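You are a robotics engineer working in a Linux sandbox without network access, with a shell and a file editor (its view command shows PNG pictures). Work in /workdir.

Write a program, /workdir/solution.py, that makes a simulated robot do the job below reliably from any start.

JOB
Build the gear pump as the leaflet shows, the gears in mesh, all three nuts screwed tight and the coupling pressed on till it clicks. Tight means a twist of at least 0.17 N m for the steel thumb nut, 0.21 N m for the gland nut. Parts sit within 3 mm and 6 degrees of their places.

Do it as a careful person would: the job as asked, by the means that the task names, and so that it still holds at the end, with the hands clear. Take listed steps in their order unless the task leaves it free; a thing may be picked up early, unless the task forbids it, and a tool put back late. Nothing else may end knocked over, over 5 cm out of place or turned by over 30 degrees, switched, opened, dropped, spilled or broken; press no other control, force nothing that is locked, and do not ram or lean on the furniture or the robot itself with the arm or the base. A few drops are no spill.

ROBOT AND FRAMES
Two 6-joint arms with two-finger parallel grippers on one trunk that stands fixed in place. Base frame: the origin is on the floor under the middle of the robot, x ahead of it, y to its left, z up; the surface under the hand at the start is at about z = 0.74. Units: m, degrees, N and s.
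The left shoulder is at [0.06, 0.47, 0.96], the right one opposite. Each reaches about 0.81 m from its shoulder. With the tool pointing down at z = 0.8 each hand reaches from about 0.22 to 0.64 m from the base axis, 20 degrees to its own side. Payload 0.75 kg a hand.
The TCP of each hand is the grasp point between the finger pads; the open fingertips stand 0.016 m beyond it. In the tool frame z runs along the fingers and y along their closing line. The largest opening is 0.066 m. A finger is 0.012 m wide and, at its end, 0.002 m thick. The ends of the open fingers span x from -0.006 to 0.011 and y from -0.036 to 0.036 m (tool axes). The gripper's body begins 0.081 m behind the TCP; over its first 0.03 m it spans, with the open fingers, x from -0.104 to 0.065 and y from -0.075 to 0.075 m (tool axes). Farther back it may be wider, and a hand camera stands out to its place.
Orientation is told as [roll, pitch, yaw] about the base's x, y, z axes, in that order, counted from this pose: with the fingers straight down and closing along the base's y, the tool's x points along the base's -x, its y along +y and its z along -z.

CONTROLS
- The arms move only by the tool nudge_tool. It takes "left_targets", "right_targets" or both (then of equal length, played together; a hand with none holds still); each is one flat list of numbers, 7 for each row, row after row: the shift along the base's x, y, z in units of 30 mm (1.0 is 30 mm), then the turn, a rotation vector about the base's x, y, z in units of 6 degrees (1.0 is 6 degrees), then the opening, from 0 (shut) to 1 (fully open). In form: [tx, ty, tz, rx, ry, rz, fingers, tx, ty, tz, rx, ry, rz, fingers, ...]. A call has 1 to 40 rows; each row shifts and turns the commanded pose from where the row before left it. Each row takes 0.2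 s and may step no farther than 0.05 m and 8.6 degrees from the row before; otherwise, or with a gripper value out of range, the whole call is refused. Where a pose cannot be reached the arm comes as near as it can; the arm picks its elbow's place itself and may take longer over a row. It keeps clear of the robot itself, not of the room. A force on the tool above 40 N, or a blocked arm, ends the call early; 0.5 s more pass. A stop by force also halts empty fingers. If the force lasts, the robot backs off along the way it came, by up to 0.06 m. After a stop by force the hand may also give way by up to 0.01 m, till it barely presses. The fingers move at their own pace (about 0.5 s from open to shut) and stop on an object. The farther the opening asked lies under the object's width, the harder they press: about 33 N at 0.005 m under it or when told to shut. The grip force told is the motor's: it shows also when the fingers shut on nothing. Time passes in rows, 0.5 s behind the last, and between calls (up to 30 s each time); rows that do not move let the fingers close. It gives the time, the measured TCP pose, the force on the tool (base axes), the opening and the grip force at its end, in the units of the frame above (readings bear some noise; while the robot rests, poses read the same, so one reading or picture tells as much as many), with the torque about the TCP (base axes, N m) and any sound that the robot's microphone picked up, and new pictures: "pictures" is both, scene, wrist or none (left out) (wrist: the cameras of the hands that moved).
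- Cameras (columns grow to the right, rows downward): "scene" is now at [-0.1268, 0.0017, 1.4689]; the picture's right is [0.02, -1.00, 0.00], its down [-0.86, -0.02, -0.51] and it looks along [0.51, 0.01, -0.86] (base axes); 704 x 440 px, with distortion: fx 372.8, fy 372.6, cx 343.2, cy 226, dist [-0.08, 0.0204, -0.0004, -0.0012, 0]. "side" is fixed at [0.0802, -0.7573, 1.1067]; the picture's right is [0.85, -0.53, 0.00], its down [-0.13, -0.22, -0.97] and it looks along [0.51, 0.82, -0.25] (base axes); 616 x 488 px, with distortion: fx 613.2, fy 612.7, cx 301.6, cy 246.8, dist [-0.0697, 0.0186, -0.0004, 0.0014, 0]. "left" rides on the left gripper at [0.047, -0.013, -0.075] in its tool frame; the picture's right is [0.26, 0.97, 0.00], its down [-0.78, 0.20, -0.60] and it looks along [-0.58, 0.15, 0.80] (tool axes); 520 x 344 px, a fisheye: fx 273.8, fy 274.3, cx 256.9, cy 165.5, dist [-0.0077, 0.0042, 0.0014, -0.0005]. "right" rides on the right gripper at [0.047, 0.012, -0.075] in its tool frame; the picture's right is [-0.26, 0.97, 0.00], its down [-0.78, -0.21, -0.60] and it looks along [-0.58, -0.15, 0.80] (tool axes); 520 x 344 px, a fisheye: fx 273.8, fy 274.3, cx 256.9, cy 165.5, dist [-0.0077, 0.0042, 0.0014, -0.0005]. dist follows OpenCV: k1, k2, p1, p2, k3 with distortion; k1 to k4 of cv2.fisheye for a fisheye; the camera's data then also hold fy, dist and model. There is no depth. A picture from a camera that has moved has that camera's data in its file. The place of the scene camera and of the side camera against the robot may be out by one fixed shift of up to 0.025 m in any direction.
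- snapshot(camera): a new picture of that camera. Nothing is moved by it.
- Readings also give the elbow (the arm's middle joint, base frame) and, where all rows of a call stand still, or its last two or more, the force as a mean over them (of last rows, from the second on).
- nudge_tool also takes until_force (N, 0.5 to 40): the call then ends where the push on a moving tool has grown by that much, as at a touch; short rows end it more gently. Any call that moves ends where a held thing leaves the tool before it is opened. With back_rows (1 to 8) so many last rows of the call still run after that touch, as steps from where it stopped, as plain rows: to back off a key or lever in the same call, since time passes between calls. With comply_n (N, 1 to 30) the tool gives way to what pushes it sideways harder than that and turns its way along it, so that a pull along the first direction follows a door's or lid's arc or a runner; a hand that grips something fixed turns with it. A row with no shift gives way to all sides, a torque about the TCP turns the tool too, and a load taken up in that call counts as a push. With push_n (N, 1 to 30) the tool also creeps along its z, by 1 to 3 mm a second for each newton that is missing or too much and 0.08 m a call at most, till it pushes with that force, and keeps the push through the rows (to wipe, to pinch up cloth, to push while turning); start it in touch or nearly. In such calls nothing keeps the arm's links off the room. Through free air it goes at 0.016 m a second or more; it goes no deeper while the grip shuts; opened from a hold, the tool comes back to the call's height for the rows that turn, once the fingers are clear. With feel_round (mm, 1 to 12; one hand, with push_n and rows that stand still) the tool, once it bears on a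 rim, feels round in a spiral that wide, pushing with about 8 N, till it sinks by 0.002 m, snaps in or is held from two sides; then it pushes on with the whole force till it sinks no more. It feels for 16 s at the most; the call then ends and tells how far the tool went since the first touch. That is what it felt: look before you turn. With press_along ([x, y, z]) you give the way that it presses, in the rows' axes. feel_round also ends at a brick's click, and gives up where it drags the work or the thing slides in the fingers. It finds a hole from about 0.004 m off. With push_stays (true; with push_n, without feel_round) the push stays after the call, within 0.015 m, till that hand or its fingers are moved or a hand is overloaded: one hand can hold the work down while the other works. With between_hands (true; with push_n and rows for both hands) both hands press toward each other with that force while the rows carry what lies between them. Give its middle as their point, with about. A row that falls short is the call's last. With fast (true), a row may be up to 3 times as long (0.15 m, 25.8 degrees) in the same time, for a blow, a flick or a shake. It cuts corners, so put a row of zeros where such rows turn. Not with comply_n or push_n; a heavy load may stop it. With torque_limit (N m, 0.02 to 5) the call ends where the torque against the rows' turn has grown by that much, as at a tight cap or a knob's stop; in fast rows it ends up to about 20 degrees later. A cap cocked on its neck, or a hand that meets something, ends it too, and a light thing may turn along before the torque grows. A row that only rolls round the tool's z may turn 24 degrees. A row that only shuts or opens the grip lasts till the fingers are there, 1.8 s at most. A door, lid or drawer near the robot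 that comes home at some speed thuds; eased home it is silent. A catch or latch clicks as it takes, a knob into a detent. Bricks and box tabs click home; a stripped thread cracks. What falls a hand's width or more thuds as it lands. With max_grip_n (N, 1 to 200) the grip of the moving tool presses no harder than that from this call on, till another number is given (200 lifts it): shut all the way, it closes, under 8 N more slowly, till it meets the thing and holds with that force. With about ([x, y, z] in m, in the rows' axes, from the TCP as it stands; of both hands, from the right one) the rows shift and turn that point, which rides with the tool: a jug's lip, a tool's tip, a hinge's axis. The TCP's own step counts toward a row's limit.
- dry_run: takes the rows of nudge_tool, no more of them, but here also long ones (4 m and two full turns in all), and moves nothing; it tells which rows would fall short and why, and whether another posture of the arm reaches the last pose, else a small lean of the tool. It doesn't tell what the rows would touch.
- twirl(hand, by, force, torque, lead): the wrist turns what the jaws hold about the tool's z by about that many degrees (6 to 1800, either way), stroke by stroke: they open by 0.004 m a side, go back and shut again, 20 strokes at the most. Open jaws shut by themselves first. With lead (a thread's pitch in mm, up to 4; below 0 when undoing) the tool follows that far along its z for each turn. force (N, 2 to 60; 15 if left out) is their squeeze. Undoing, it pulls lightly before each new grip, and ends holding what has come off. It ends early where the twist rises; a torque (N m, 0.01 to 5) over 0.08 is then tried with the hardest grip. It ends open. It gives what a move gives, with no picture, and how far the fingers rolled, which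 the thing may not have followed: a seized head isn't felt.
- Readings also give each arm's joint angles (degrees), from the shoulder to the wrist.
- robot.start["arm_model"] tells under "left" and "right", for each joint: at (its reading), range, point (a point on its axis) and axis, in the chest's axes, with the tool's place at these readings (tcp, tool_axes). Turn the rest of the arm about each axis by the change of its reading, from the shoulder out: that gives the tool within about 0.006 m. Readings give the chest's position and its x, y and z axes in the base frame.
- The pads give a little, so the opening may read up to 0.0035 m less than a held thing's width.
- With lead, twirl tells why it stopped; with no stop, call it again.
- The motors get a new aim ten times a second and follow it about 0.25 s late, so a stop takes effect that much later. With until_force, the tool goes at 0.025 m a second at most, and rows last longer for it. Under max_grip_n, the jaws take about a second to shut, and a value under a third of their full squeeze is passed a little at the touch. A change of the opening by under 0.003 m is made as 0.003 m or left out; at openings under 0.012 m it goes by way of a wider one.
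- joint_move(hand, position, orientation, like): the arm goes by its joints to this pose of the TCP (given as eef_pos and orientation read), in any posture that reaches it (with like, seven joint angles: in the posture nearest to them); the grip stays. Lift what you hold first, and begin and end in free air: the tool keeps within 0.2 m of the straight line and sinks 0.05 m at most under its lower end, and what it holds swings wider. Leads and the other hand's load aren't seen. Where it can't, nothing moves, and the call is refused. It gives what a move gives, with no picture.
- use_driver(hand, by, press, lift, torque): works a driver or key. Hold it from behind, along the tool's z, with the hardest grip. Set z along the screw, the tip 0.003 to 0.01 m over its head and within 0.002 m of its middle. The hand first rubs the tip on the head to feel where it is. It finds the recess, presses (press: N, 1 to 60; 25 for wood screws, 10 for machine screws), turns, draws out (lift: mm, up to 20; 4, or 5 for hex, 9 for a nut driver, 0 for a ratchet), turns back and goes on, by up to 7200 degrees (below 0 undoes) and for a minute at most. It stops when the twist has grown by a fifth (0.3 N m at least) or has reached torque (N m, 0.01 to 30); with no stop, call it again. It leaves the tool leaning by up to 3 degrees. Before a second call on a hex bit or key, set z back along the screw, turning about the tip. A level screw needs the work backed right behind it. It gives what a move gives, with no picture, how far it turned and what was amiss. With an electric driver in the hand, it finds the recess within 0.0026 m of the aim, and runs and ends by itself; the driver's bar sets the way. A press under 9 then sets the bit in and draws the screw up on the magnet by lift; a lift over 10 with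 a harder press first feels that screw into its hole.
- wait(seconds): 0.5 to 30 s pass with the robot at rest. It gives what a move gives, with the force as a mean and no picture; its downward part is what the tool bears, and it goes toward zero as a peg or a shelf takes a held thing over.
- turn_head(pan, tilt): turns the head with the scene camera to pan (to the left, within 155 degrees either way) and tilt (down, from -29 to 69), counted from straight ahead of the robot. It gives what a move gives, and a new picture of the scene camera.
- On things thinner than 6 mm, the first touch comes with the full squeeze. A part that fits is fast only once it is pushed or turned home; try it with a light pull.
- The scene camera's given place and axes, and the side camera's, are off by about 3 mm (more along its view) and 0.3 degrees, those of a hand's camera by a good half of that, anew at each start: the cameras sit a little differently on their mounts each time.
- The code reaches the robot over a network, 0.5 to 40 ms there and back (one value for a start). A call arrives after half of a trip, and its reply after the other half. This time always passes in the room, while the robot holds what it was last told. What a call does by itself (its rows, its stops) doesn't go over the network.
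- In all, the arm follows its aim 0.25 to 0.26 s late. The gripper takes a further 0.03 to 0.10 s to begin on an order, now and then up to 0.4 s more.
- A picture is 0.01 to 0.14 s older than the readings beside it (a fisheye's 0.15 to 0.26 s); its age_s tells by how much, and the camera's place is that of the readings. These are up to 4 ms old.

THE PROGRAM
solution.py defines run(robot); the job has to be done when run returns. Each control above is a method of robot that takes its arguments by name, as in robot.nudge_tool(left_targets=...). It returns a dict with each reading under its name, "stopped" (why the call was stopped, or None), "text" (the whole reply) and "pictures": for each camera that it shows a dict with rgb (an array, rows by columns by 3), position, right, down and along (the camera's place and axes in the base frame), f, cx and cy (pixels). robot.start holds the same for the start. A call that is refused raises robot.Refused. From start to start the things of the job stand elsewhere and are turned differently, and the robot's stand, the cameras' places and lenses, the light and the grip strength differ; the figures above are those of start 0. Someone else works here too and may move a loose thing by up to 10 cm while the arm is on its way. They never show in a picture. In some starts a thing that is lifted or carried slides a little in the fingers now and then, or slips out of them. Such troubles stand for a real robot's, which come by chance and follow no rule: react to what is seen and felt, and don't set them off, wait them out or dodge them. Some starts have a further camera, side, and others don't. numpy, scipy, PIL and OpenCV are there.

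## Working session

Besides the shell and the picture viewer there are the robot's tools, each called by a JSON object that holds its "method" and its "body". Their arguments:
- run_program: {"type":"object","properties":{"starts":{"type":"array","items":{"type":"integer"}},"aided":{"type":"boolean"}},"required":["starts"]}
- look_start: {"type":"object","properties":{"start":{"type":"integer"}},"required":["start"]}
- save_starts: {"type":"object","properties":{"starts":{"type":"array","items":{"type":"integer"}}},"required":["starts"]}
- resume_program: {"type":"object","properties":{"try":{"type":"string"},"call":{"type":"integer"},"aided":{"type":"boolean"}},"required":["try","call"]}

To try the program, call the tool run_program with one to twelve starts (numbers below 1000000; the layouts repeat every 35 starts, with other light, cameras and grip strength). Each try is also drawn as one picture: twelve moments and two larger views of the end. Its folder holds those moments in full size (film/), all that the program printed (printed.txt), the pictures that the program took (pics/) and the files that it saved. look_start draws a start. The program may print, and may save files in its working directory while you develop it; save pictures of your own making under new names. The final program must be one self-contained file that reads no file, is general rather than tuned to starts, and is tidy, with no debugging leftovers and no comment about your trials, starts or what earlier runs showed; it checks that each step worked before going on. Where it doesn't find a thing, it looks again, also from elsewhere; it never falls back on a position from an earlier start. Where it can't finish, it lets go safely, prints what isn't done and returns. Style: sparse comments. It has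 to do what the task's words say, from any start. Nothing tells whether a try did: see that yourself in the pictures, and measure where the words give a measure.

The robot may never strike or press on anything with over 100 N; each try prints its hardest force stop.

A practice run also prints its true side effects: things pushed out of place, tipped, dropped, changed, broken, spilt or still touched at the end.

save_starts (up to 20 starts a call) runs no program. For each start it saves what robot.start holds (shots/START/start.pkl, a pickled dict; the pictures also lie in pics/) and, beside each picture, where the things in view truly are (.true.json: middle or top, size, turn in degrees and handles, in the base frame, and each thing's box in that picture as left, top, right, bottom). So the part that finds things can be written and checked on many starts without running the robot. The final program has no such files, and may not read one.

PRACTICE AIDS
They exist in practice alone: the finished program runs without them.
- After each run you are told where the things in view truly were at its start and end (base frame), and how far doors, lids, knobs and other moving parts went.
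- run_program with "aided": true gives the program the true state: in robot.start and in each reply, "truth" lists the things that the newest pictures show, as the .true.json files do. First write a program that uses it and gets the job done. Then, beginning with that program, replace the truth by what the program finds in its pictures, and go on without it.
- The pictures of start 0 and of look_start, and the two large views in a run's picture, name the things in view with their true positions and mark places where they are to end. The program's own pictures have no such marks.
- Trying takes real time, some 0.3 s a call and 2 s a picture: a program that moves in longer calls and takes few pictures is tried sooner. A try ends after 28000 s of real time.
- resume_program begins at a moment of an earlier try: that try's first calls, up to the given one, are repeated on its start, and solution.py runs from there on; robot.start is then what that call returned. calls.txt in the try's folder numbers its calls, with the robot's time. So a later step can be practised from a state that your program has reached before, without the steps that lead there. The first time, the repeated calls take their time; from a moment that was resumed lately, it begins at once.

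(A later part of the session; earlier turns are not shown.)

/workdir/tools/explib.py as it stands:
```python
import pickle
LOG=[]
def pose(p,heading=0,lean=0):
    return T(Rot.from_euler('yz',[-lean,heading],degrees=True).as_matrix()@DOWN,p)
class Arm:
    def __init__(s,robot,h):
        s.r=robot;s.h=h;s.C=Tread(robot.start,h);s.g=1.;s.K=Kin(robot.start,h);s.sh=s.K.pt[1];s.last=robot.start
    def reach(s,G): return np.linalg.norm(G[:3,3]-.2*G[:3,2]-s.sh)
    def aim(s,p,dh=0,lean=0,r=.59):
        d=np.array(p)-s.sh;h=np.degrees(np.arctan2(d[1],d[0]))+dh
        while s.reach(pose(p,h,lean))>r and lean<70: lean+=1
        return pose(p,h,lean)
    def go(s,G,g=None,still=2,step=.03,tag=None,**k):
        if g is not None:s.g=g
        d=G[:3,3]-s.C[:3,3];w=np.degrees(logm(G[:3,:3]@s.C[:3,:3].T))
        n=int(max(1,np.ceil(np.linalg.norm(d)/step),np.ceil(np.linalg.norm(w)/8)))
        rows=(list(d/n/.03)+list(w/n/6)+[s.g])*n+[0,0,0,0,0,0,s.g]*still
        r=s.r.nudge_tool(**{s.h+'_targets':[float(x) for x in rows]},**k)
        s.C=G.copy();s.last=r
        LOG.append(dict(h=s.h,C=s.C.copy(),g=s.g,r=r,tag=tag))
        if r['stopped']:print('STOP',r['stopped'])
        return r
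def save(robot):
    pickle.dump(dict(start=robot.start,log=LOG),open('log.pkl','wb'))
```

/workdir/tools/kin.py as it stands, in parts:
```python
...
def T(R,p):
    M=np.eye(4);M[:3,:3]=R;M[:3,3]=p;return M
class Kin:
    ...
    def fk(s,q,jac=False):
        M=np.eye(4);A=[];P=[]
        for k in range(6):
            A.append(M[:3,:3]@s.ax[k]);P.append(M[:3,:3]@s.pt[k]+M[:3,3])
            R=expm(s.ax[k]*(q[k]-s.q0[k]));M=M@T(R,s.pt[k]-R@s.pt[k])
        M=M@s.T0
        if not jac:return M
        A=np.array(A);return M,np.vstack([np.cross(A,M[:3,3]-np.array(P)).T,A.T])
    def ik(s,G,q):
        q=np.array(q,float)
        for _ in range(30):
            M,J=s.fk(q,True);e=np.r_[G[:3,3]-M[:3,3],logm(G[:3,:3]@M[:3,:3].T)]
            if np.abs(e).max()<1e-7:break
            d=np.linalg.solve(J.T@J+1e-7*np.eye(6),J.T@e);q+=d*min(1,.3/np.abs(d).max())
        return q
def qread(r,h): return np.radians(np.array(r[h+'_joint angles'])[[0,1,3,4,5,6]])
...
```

View /workdir/pics/m.png

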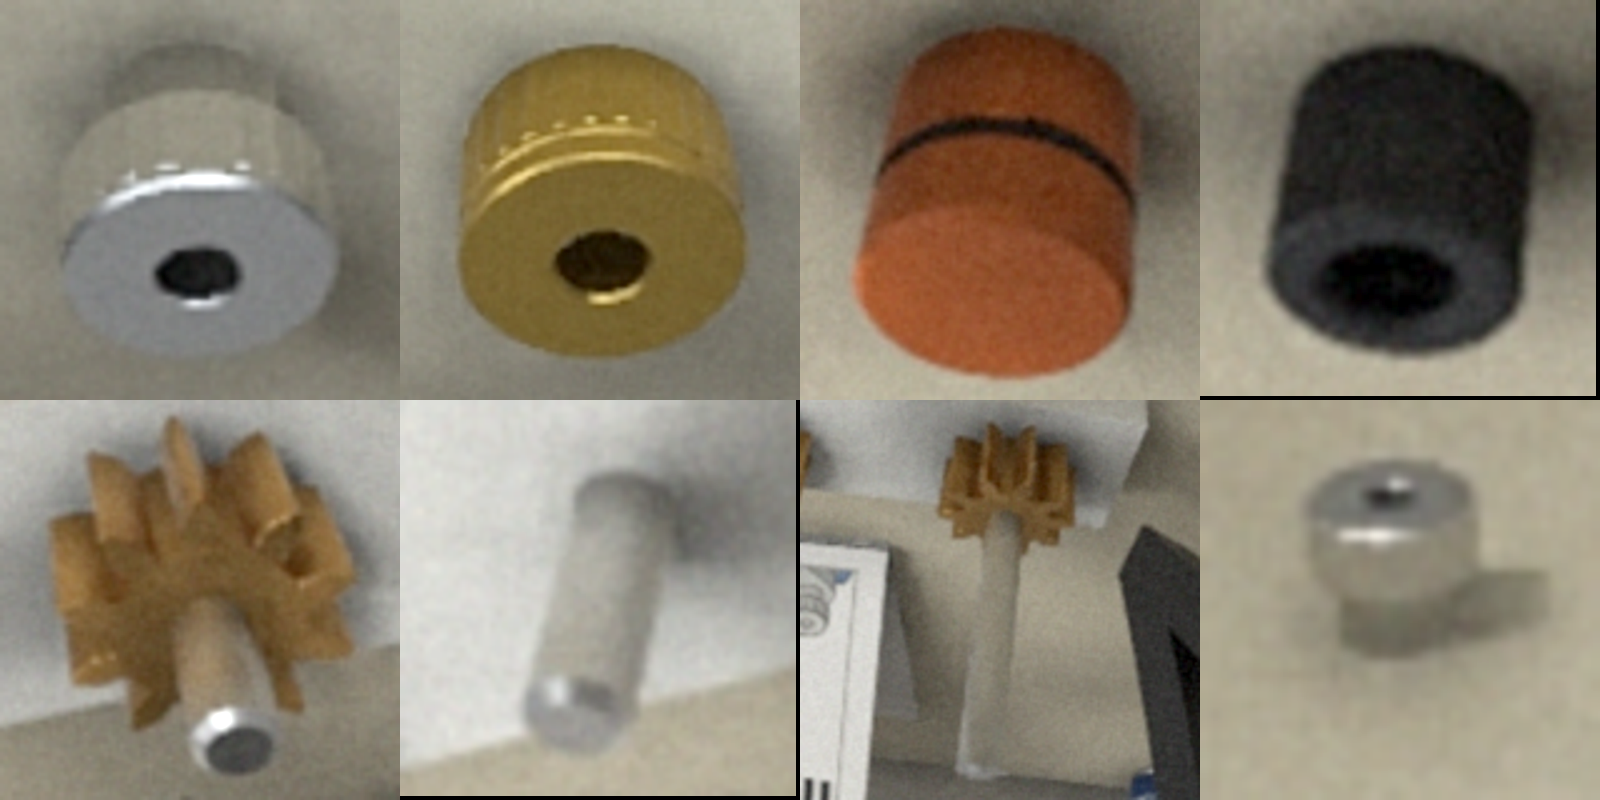

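```bash
cd /workdir; cat > exp3.py <<'EOF'
def run(robot):
    L=Arm(robot,'left');R=Arm(robot,'right')
    R.go(pose([.3,-.3,1.0]))
    J=np.array([.57,.03,.77]);rng=np.random.default_rng(int(robot.start['left_eef_pos'][0]*1e4))
    for A,sg in((L,1),(R,-1)):
        n=0
        while n<13:
            p=np.array([rng.uniform(.33,.55),sg*rng.uniform(-.02,.28),rng.uniform(.81,.95)])
            if p[0]>.47 and p[2]<.87: continue
            d=J-p;h=np.degrees(np.arctan2(d[1],d[0]))+rng.uniform(-12,12)+sg*5
            lean=rng.uniform(-10,45);G=pose(p,h,lean)
            c=G[:3,:3].T@(J-p)-[.047,0,-.075];a=np.degrees(np.arctan2(-c[0],c[2]))
            if not 17<a<42 or A.reach(G)>.59 or np.linalg.norm(c)>.27 or abs(h+sg*40)>50: continue
            q=A.K.ik(G,qread(A.last,A.h))
            if q[4]<.3: continue
            n+=1
            M=A.C.copy();M[2,3]=max(M[2,3],.9)
            if A.reach(M)<.6:A.go(M,still=0)
            M=G.copy();M[2,3]=max(p[2]+.015,.9)
            if A.reach(M)<.6:A.go(M,still=0)
            A.go(G,still=3,pictures='wrist',tag='jig')
            if n%3==0:
                for s in (1,-1):
                    A.go(A.K.fk(q+s*np.radians([1.5,-2.2,2,2,2,2])),still=0);A.go(G,still=3,pictures='wrist',tag='back%d'%s)
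        M=A.C.copy();M[2,3]=max(M[2,3],.9);A.go(M)
        A.go(pose([.3,sg*.3,1.0]))
    save(robot)
EOF
cat tools/kin.py tools/explib.py exp3.py > solution.py
```

```text
(no output)
```

{"method": "run_program", "body": {"starts": [0,1,2,3]}}

```text
start 0: the program ran to its end; ended at 147 s after 115 calls; force stops 0; side effects: none; picture: runs/007_start0/film.png
truly, at the start (base frame, m): dowel pin middle [0.585, 0.25, 0.76], turned -90.0 degrees; dowel pin middle [0.585, 0.202, 0.76], turned -90.0 degrees; carbon bush middle [0.416, 0.087, 0.747], turned -119.0 degrees; carbon bush middle [0.363, 0.126, 0.747], turned -54.0 degrees; gear case middle [0.494, -0.177, 0.748], turned -93.0 degrees; drive gear middle [0.585, 0.364, 0.785], turned -79.0 degrees; idler gear middle [0.585, 0.304, 0.766], turned -79.0 degrees; pump cover middle [0.658, -0.192, 0.752], turned -77.0 degrees; shaft seal middle [0.473, 0.183, 0.747], turned -88.0 degrees; steel thumb nut middle [0.388, -0.088, 0.75], turned -84.0 degrees; steel thumb nut middle [0.313, -0.071, 0.75], turned -68.0 degrees; gland nut middle [0.362, -0.218, 0.75], turned -69.0 degrees; shaft coupling middle [0.389, 0.285, 0.752], turned -64.0 degrees
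truly, at the end (base frame, m): dowel pin middle [0.585, 0.25, 0.76], turned -90.0 degrees; dowel pin middle [0.585, 0.202, 0.76], turned -90.0 degrees; carbon bush middle [0.416, 0.087, 0.747], turned -119.0 degrees; carbon bush middle [0.363, 0.126, 0.747], turned -54.0 degrees; gear case middle [0.494, -0.177, 0.748], turned -93.0 degrees; drive gear middle [0.585, 0.364, 0.785], turned -79.0 degrees; idler gear middle [0.585, 0.304, 0.766], turned -79.0 degrees; pump cover middle [0.658, -0.192, 0.752], turned -77.0 degrees; shaft seal middle [0.473, 0.183, 0.747], turned -88.0 degrees; steel thumb nut middle [0.388, -0.088, 0.75], turned -84.0 degrees; steel thumb nut middle [0.313, -0.071, 0.75], turned -68.0 degrees; gland nut middle [0.362, -0.218, 0.75], turned -69.0 degrees; shaft coupling middle [0.389, 0.285, 0.752], turned -64.0 degrees

start 1: the program ran to its end; ended at 143 s after 115 calls; force stops 0; side effects: none; picture: runs/007_start1/film.png
truly, at the start (base frame, m): dowel pin middle [0.585, 0.25, 0.76], turned -90.0 degrees; dowel pin middle [0.585, 0.202, 0.76], turned -90.0 degrees; carbon bush middle [0.387, 0.159, 0.747], turned -94.0 degrees; carbon bush middle [0.509, 0.17, 0.747], turned -68.0 degrees; gear case middle [0.494, -0.134, 0.748], turned -99.0 degrees; drive gear middle [0.585, 0.364, 0.785], turned -79.0 degrees; idler gear middle [0.585, 0.304, 0.766], turned -79.0 degrees; pump cover middle [0.642, -0.192, 0.752], turned -85.0 degrees; shaft seal middle [0.517, 0.283, 0.747], turned -63.0 degrees; steel thumb nut middle [0.422, -0.124, 0.75], turned -103.0 degrees; steel thumb nut middle [0.359, -0.165, 0.75], turned -108.0 degrees; gland nut middle [0.358, -0.248, 0.75], turned -76.0 degrees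; shaft coupling middle [0.405, 0.337, 0.752], turned -57.0 degrees
truly, at the end (base frame, m): dowel pin middle [0.585, 0.25, 0.76], turned -90.0 degrees; dowel pin middle [0.585, 0.202, 0.76], turned -90.0 degrees; carbon bush middle [0.387, 0.159, 0.747], turned -94.0 degrees; carbon bush middle [0.509, 0.17, 0.747], turned -68.0 degrees; gear case middle [0.494, -0.134, 0.748], turned -99.0 degrees; drive gear middle [0.585, 0.364, 0.785], turned -79.0 degrees; idler gear middle [0.585, 0.304, 0.766], turned -79.0 degrees; pump cover middle [0.642, -0.192, 0.752], turned -85.0 degrees; shaft seal middle [0.517, 0.283, 0.747], turned -63.0 degrees; steel thumb nut middle [0.422, -0.124, 0.75], turned -103.0 degrees; steel thumb nut middle [0.359, -0.165, 0.75], turned -108.0 degrees; gland nut middle [0.358, -0.248, 0.75], turned -76.0 degrees; shaft coupling middle [0.405, 0.337, 0.752], turned -57.0 degrees

start 2: the program ran to its end; ended at 141 s after 115 calls; force stops 0; side effects: none; picture: runs/007_start2/film.png
truly, at the start (base frame, m): dowel pin middle [0.585, 0.25, 0.76], turned -90.0 degrees; dowel pin middle [0.585, 0.202, 0.76], turned -90.0 degrees; carbon bush middle [0.459, 0.083, 0.747], turned -53.0 degrees; carbon bush middle [0.53, 0.208, 0.747], turned -87.0 degrees; gear case middle [0.513, -0.19, 0.748], turned -94.0 degrees; drive gear middle [0.585, 0.364, 0.785], turned -79.0 degrees; idler gear middle [0.585, 0.304, 0.766], turned -79.0 degrees; pump cover middle [0.65, -0.183, 0.752], turned -86.0 degrees; shaft seal middle [0.451, 0.297, 0.747], turned -87.0 degrees; steel thumb nut middle [0.412, -0.001, 0.75], turned -94.0 degrees; steel thumb nut middle [0.371, -0.17, 0.75], turned -62.0 degrees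; gland nut middle [0.409, -0.269, 0.75], turned -129.0 degrees; shaft coupling middle [0.403, 0.265, 0.752], turned -78.0 degrees
truly, at the end (base frame, m): dowel pin middle [0.585, 0.25, 0.76], turned -90.0 degrees; dowel pin middle [0.585, 0.202, 0.76], turned -90.0 degrees; carbon bush middle [0.459, 0.083, 0.747], turned -53.0 degrees; carbon bush middle [0.53, 0.208, 0.747], turned -87.0 degrees; gear case middle [0.513, -0.19, 0.748], turned -94.0 degrees; drive gear middle [0.585, 0.364, 0.785], turned -79.0 degrees; idler gear middle [0.585, 0.304, 0.766], turned -79.0 degrees; pump cover middle [0.65, -0.183, 0.752], turned -86.0 degrees; shaft seal middle [0.451, 0.297, 0.747], turned -87.0 degrees; steel thumb nut middle [0.412, -0.001, 0.75], turned -94.0 degrees; steel thumb nut middle [0.371, -0.17, 0.75], turned -62.0 degrees; gland nut middle [0.409, -0.269, 0.75], turned -129.0 degrees; shaft coupling middle [0.403, 0.265, 0.752], turned -78.0 degrees

start 3: the program ran to its end; ended at 142 s after 115 calls; force stops 0; side effects: none; picture: runs/007_start3/film.png
truly, at the start (base frame, m): dowel pin middle [0.585, 0.25, 0.76], turned -90.0 degrees; dowel pin middle [0.585, 0.202, 0.76], turned -90.0 degrees; carbon bush middle [0.485, 0.192, 0.747], turned -87.0 degrees; carbon bush middle [0.388, 0.162, 0.747], turned -67.0 degrees; gear case middle [0.531, -0.183, 0.748], turned -92.0 degrees; drive gear middle [0.585, 0.364, 0.785], turned -79.0 degrees; idler gear middle [0.585, 0.304, 0.766], turned -79.0 degrees; pump cover middle [0.664, -0.125, 0.752], turned -94.0 degrees; shaft seal middle [0.513, 0.331, 0.747], turned -117.0 degrees; steel thumb nut middle [0.373, -0.042, 0.75], turned -81.0 degrees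; steel thumb nut middle [0.378, -0.132, 0.75], turned -64.0 degrees; gland nut middle [0.34, -0.197, 0.75], turned -99.0 degrees; shaft coupling middle [0.359, 0.23, 0.752], turned -81.0 degrees
truly, at the end (base frame, m): dowel pin middle [0.585, 0.25, 0.76], turned -90.0 degrees; dowel pin middle [0.585, 0.202, 0.76], turned -90.0 degrees; carbon bush middle [0.485, 0.192, 0.747], turned -87.0 degrees; carbon bush middle [0.388, 0.162, 0.747], turned -67.0 degrees; gear case middle [0.531, -0.183, 0.748], turned -92.0 degrees; drive gear middle [0.585, 0.364, 0.785], turned -79.0 degrees; idler gear middle [0.585, 0.304, 0.766], turned -79.0 degrees; pump cover middle [0.664, -0.125, 0.752], turned -94.0 degrees; shaft seal middle [0.513, 0.331, 0.747], turned -117.0 degrees; steel thumb nut middle [0.373, -0.042, 0.75], turned -81.0 degrees; steel thumb nut middle [0.378, -0.132, 0.75], turned -64.0 degrees; gland nut middle [0.34, -0.197, 0.75], turned -99.0 degrees; shaft coupling middle [0.359, 0.23, 0.752], turned -81.0 degrees
```

```bash
ls /workdir/runs
```

```text
003_start4
004_start0
005_start0
006_start0
007_start0
007_start1
007_start2
007_start3
```

```bash
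cd /workdir && ls -la && wc -l src/*.py tools/*.py && ls runs runs/007_start0 | head -60
```

```text
total 52
drwxr-xr-x  8 agent agent 4096 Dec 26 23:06 .
drwxr-xr-x 22 root  root  4096 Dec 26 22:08 ..
-rw-r--r--  1 agent agent 1939 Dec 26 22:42 exp1.py
-rw-r--r--  1 agent agent  854 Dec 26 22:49 exp2.py
-rw-r--r--  1 agent agent 1320 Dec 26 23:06 exp3.py
drwxr-xr-x  2 agent agent 4096 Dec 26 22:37 pics
drwxr-xr-x 10 agent agent 4096 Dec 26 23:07 runs
drwxr-xr-x 37 agent agent 4096 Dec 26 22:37 shots
-rw-r--r--  1 agent agent 3998 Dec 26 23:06 solution.py
drwxr-xr-x  2 agent agent 4096 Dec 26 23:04 src
drwxr-xr-x  3 agent agent 4096 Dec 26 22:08 start0
drwxr-xr-x  2 agent agent 4096 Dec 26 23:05 tools
   84 src/a_geom.py
  244 src/b_vision.py
   38 tools/ba.py
   38 tools/cam.py
   33 tools/dev.py
   24 tools/explib.py
   72 tools/fing.py
   39 tools/jig0.py
   16 tools/jig1.py
   31 tools/kin.py
   16 tools/mont.py
   17 tools/plot.py
  652 total
runs:
003_start4
004_start0
005_start0
006_start0
007_start0
007_start1
007_start2
007_start3

runs/007_start0:
calls.txt
film
film.png
log.pkl
pics
printed.txt
solution.py
```

```bash
cd /workdir && cat src/a_geom.py src/b_vision.py
```

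```text
"""Builds the gear pump with two soft arms, steering each hand by its own camera."""
import cv2
import numpy as np
from scipy import ndimage
from scipy.optimize import least_squares
from scipy.spatial.transform import Rotation

MM = 1e-3
DEG = np.pi / 180
DOWN = np.diag([-1.0, 1.0, -1.0])
UP = np.array([0.0, 0.0, 1.0])


# ---------------------------------------------------------------- geometry

def rot(vector):
    return cv2.Rodrigues(np.asarray(vector, float))[0]


def rotvec(matrix):
    return Rotation.from_matrix(matrix).as_rotvec()


def frame(p=(0, 0, 0), R=np.eye(3)):
    T = np.eye(4)
    T[:3, :3], T[:3, 3] = R, p
    return T


def inv(T):
    return frame(-T[:3, :3].T @ T[:3, 3], T[:3, :3].T)


def apply(T, points):
    return np.asarray(points) @ T[:3, :3].T + T[:3, 3]


def step(v):
    return frame(v[:3], rot(v[3:]))


def unstep(T):
    return np.r_[T[:3, 3], rotvec(T[:3, :3])]


def adjoint(T):
    """Carries a small step in frame T over to T's parent frame."""
    R = T[:3, :3]
    return np.block([[R, np.cross(T[:3, 3], R.T).T], [np.zeros((3, 3)), R]])


def upright(p, yaw=0.0):
    return frame(p, rot(UP * yaw))


def shifted(T, d):
    return frame(T[:3, 3] + d, T[:3, :3])


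def yaw_of(T):
    return np.arctan2(T[1, 0] - T[0, 1], T[0, 0] + T[1, 1])


def tilt_of(T):
    return np.arccos(np.clip(T[2, 2], -1, 1))


def wrap(angle, period=2 * np.pi):
    return (angle + period / 2) % period - period / 2


def unit(v):
    return v / (np.linalg.norm(v, axis=-1, keepdims=True) + 1e-12)


def spread(*sigma):
    """Covariance of a pose from its sigmas: three in mm, three in degrees."""
    return np.diag((np.array(sigma, float) * np.repeat([MM, DEG], 3)) ** 2)


def leaning(p, heading, lean):
    """Tool pose with level jaws, its fingers leaning from straight down toward heading."""
    return frame(p, rot(UP * heading) @ rot([0, -lean, 0]) @ DOWN)


# ---------------------------------------------------------------- pictures

class View:
    """One picture with its lens model."""

    def __init__(self, picture):
        self.rgb = np.asarray(picture["rgb"], np.float32)
        self.focal = np.array([picture["f"], picture.get("fy", picture["f"])])
        self.centre = np.array([picture["cx"], picture["cy"]])
        self.dist = np.r_[np.asarray(picture.get("dist", []), float), np.zeros(5)]
        self.fisheye = picture.get("model") == "fisheye"
        u, _, v = np.linalg.svd(np.array([picture[k] for k in ("right", "down", "along")], float).T)
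        self.pose = frame(picture["position"], u @ v)
        self.free = np.zeros(self.rgb.shape[:2], np.uint8)
        self.free[3:-3, 3:-3] = 1
        soft = np.sqrt(cv2.GaussianBlur(self.rgb, (0, 0), 0.7) + 8)
        soft *= 10 / np.percentile(soft, 75, axis=(0, 1))
        self.dx = cv2.Scharr(soft.astype(np.float32), -1, 1, 0) / 32
        self.dy = cv2.Scharr(soft.astype(np.float32), -1, 0, 1) / 32
        self.noise = float(np.median(np.abs(self.dx))) * 1.5 + 0.005

    def project(self, X):
        d = self.dist
        if self.fisheye:
            r = np.hypot(X[..., 0], X[..., 1]) + 1e-12
            a = np.arctan2(r, X[..., 2])
            xy = X[..., :2] * (a * np.polyval([*d[3::-1], 1], a * a) / r)[..., None]
        else:
            xy = X[..., :2] / np.maximum(X[..., 2:], 1e-3)
            xy = xy + self._radial(xy)
        return xy * self.focal + self.centre

    def _radial(self, xy):
        d, x, y = self.dist, xy[..., 0], xy[..., 1]
        r2 = np.minimum(x * x + y * y, 3.0)
        k = r2 * (d[0] + r2 * (d[1] + r2 * d[4]))
        return np.stack([x * k + 2 * d[2] * x * y + d[3] * (r2 + 2 * x * x),
                         y * k + 2 * d[3] * x * y + d[2] * (r2 + 2 * y * y)], -1)

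    def rays(self, uv):
        bent = (np.asarray(uv, float) - self.centre) / self.focal
        if self.fisheye:
            r = np.linalg.norm(bent, axis=-1, keepdims=True) + 1e-12
            a = r
            for _ in range(5):
                a = r / np.polyval([*self.dist[3::-1], 1], a * a)
            return np.concatenate([bent / r * np.sin(a), np.cos(a)], -1)
        xy = bent
        for _ in range(10):
            xy = bent - self._radial(xy)
        return unit(np.concatenate([xy, np.ones_like(xy[..., :1])], -1))

    def pixels(self, points):
        return self.project(apply(inv(self.pose), points))

    def on_level(self, uv, z):
        ray = self.rays(uv) @ self.pose[:3, :3].T
        return self.pose[:3, 3] + ray * (z - self.pose[2, 3]) / np.minimum(ray[..., 2:], -1e-3)

    def sample(self, image, uv, mode=cv2.INTER_LINEAR):
        uv = np.asarray(uv, np.float32)
        flat = uv.reshape(-1, uv.shape[-2], 2) if uv.ndim > 2 else uv[None]
        out = cv2.remap(image, flat[..., 0], flat[..., 1], mode)
        return out.reshape(uv.shape[:-1] + image.shape[2:])

    def is_free(self, uv):
        return self.sample(self.free, uv, cv2.INTER_NEAREST) > 0

    def cover(self, X, margin=3):
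        """Marks the picture of the convex hull of X (camera axes) as hidden."""
        i, j = np.triu_indices(len(X), 1)
        t = np.linspace(0, 1, 7)[:, None, None]
        X = (X[i] * t + X[j] * (1 - t)).reshape(-1, 3)
        hull = cv2.convexHull(np.round(self.project(X[X[:, 2] > 0])).astype(np.int32))
        cv2.fillConvexPoly(self.free, hull, 0)
        cv2.polylines(self.free, [hull], True, 0, 2 * margin)

    def contrast(self, uv, normal, sign):
        """Edge strength across normal; sign says whether the far side is brighter (0: either)."""
        g = (self.sample(self.dx, uv, cv2.INTER_CUBIC) * normal[..., :1]
             + self.sample(self.dy, uv, cv2.INTER_CUBIC) * normal[..., 1:])
        return np.where(g.sum(-1) * sign < 0, 0, np.linalg.norm(g, axis=-1)) * self.is_free(uv)


# ---------------------------------------------------------------- shapes and their fit

def circle(x, y, r, n=40):
    a = np.arange(n) * 2 * np.pi / n
    return np.stack([x + r * np.cos(a), y + r * np.sin(a)], 1)


class Shape:
    """Edges and convex blocks of a thing, given in mm; outlines run anticlockwise."""

    def __init__(self):
        self.edges = np.zeros((0, 8))
        self.blocks = []

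    def line(self, points, sign=0, weight=1.0, closed=True, gap=1.0):
        points = np.asarray(points, float)
        if closed:
            points = np.vstack([points, points[:1]])
        along = np.r_[0, np.cumsum(np.linalg.norm(np.diff(points, axis=0), axis=1))]
        n = max(3, int(along[-1] / gap))
        s = (np.arange(n) + 0.5) * along[-1] / n
        k = np.searchsorted(along, s) - 1
        tangent = unit(points[k + 1] - points[k])
        at = points[k] + tangent * (s - along[k])[:, None]
        self.edges = np.vstack([self.edges, np.c_[at * MM, tangent, np.full(n, sign), np.full(n, weight)]])
        return self

    def rim(self, outline, z, sign=0, weight=1.0):
        return self.line(np.c_[outline, np.full(len(outline), z)], sign, weight)

    def block(self, outline, z0, z1, top=1.0, foot=1.0, side=1.0):
        for z, weight in ((z1, top), (z0, foot)):
            if weight:
                self.rim(outline, z, weight=weight)
        outline = outline * MM
        run = np.roll(outline, -1, 0) - outline
        normal = unit(np.c_[run[:, 1], -run[:, 0]])
        planes = np.vstack([np.c_[normal, np.zeros(len(run)), (normal * outline).sum(1)],
                            [0, 0, 1, z1 * MM], [0, 0, -1, -z0 * MM]])
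        self.blocks.append((outline, planes, z0 * MM, z1 * MM, side))
        return self

    def outline_from(self, eye):
        """All edges, with the blocks' upright silhouettes as they are seen from eye."""
        rows = [self.edges]
        for outline, planes, z0, z1, side in self.blocks:
            facing = planes[:-2, :3] @ eye > planes[:-2, 3]
            for k in np.nonzero(facing != np.roll(facing, 1))[0] if side else ():
                z = np.arange(z0 + MM, z1 - 0.9 * MM, MM)
                rows.append(np.array([[*outline[k], h, 0, 0, 1, 0, side] for h in z]).reshape(-1, 8))
        return np.vstack(rows)

    def hides(self, eye, points):
        hidden = np.zeros(len(points), bool)
        for _, planes, *_ in self.blocks:
            start = planes[:, :3] @ eye - planes[:, 3] + 0.15 * MM
            rate = (points - eye) @ planes[:, :3].T
            t = -start / np.where(np.abs(rate) < 1e-12, 1e-12, rate)
            enter = np.where(rate < 0, t, 0).max(1)
            hidden |= enter < np.minimum(np.where(rate >= 0, t, 1).min(1), 1)
        return hidden


class Outline:
    """The visible edge points of some placed shapes, in the frame that is being fitted."""

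    def __init__(self, view, T, things, screens=(), spacing=2.5):
        eye = inv(T)[:3, 3]
        rows = []
        for shape, place in things:
            e = shape.outline_from(apply(inv(place), eye))
            rows.append(np.c_[apply(place, e[:, :3]), e[:, 3:6] @ place[:3, :3].T, e[:, 6:]])
        e = np.vstack(rows)
        X = apply(T, e[:, :3])
        uv = view.project(X)
        run = view.project(apply(T, e[:, :3] + e[:, 3:6] * MM)) - uv
        length = np.linalg.norm(run, axis=1)
        keep = view.is_free(uv) & (X[:, 2] > 0.01)
        keep &= np.diff(np.floor(np.cumsum(np.minimum(length / spacing, 1))), prepend=0) > 0
        for shape, place in [*things, *screens]:
            k = np.nonzero(keep)[0]
            keep[k] = ~shape.hides(apply(inv(place), eye), apply(inv(place), e[k, :3]))
        self.points, self.sign, self.weight = e[keep, :3], e[keep, 6], e[keep, 7]
        self.uv, self.tangent = uv[keep], unit(run[keep])
        self.normal = np.c_[-self.tangent[:, 1], self.tangent[:, 0]]

    def __len__(self):
        return len(self.points)

    def slopes(self, view, T):
        """Picture motion of each point for a small step of the frame."""
        moved = [view.project(apply(T @ step(d), self.points)) for d in np.eye(6) * 1e-5]
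        return (np.stack(moved, -1) - self.uv[..., None]) / 1e-5

    def match(self, view, reach):
        """Offset along the normal to the likeliest edge within reach pixels, and its quality."""
        s = np.arange(-reach - 1, reach + 1.01, 0.5)
        uv = self.uv[:, None] + s[:, None] * self.normal[:, None]
        g = np.mean([view.contrast(uv + t * self.tangent[:, None], self.normal[:, None], self.sign[:, None])
                     for t in (-1.0, 0.0, 1.0)], 0)
        a, b, c = g[:, :-2], g[:, 1:-1], g[:, 2:]
        quality = b * b / (b * b + (5 * view.noise) ** 2) * ((b > a) & (b >= c) & (np.minimum(a, c) > 0))
        k = (quality * b ** 0.3 * np.exp(-(s[1:-1] / reach) ** 2)).argmax(1)
        i = np.arange(len(k))
        a, b, c = a[i, k], b[i, k], c[i, k]
        return s[1:-1][k] + 0.25 * (a - c) / np.minimum(a - 2 * b + c, -1e-9), quality[i, k]

    def shifts(self, view, reach, count):
        """The picture shifts at which the outline lies best on edges."""
        s = np.arange(-reach, reach + 0.1, 1.0)
        grid = np.stack(np.meshgrid(s, s), -1).reshape(-1, 2)
        k = np.unique(np.linspace(0, len(self) - 1, 250).astype(int))
        g = view.contrast(self.uv[k, None] + grid, self.normal[k, None], self.sign[k, None])
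        score = (self.weight[k] @ (g / (g + 8 * view.noise))).reshape(len(s), len(s))
        score = cv2.GaussianBlur(score, (0, 0), 0.8)
        peaks = np.nonzero((score == ndimage.maximum_filter(score, 5)).ravel())[0]
        return grid[peaks[np.argsort(-score.ravel()[peaks])[:count]]]


class Fit:
    """A fitted pose; info is what the picture tells of it, support the share of edges found."""

    def __init__(self, pose, info=np.zeros((6, 6)), support=0.0, count=0.0, strain=0.0):
        self.pose, self.info, self.support, self.count, self.strain = pose, info, support, count, strain


def fit(view, guess, cov, things, screens=(), search=0, tries=3, reach=4.0):
    """Fits the pose (world axes) of placed shapes; cov is the doubt about guess in its own axes."""
    T0 = inv(view.pose) @ guess
    prior = np.linalg.inv(cov + np.eye(6) * 1e-12)

    def outline(T):
        back = inv(view.pose @ T)
        return Outline(view, T, things, [(shape, back @ place) for shape, place in screens])

    def settle(T):
        for r in (reach, reach, (reach + 2) / 2, 2.0, 1.5, 1.5):
            o = outline(T)
            if len(o) < 8:
                return Fit(guess)
            offset, quality = o.match(view, r)
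            J = np.einsum("ni,nij->nj", o.normal, o.slopes(view, T))
            off, d = unstep(inv(T0) @ T), np.zeros(6)
            for width in (r, r / 2, r / 3, r / 3):
                w = o.weight * quality / (1 + ((offset - J @ d) / width) ** 2) ** 2
                info = (J.T * w) @ J / 0.8 ** 2
                d = np.linalg.solve(info + prior, (J.T * w) @ offset / 0.8 ** 2 - prior @ off)
            T = T @ step(d)
        found = (o.weight * quality) @ (np.abs(offset - J @ d) < 0.8)
        return Fit(view.pose @ T, info, found / o.weight.sum(), found, (off + d) @ prior @ (off + d))

    starts = [T0]
    o = outline(T0)
    if search and len(o) >= 8:
        J = o.slopes(view, T0).reshape(-1, 6)
        gain = np.linalg.solve(J.T @ J * 10 / len(o) + prior, J.T * 10 / len(o))
        starts += [T0 @ step(gain @ np.tile(s, len(o))) for s in o.shifts(view, search, tries)]
    return max((settle(T) for T in starts), key=lambda f: f.count * f.support - 0.5 * f.strain)
```

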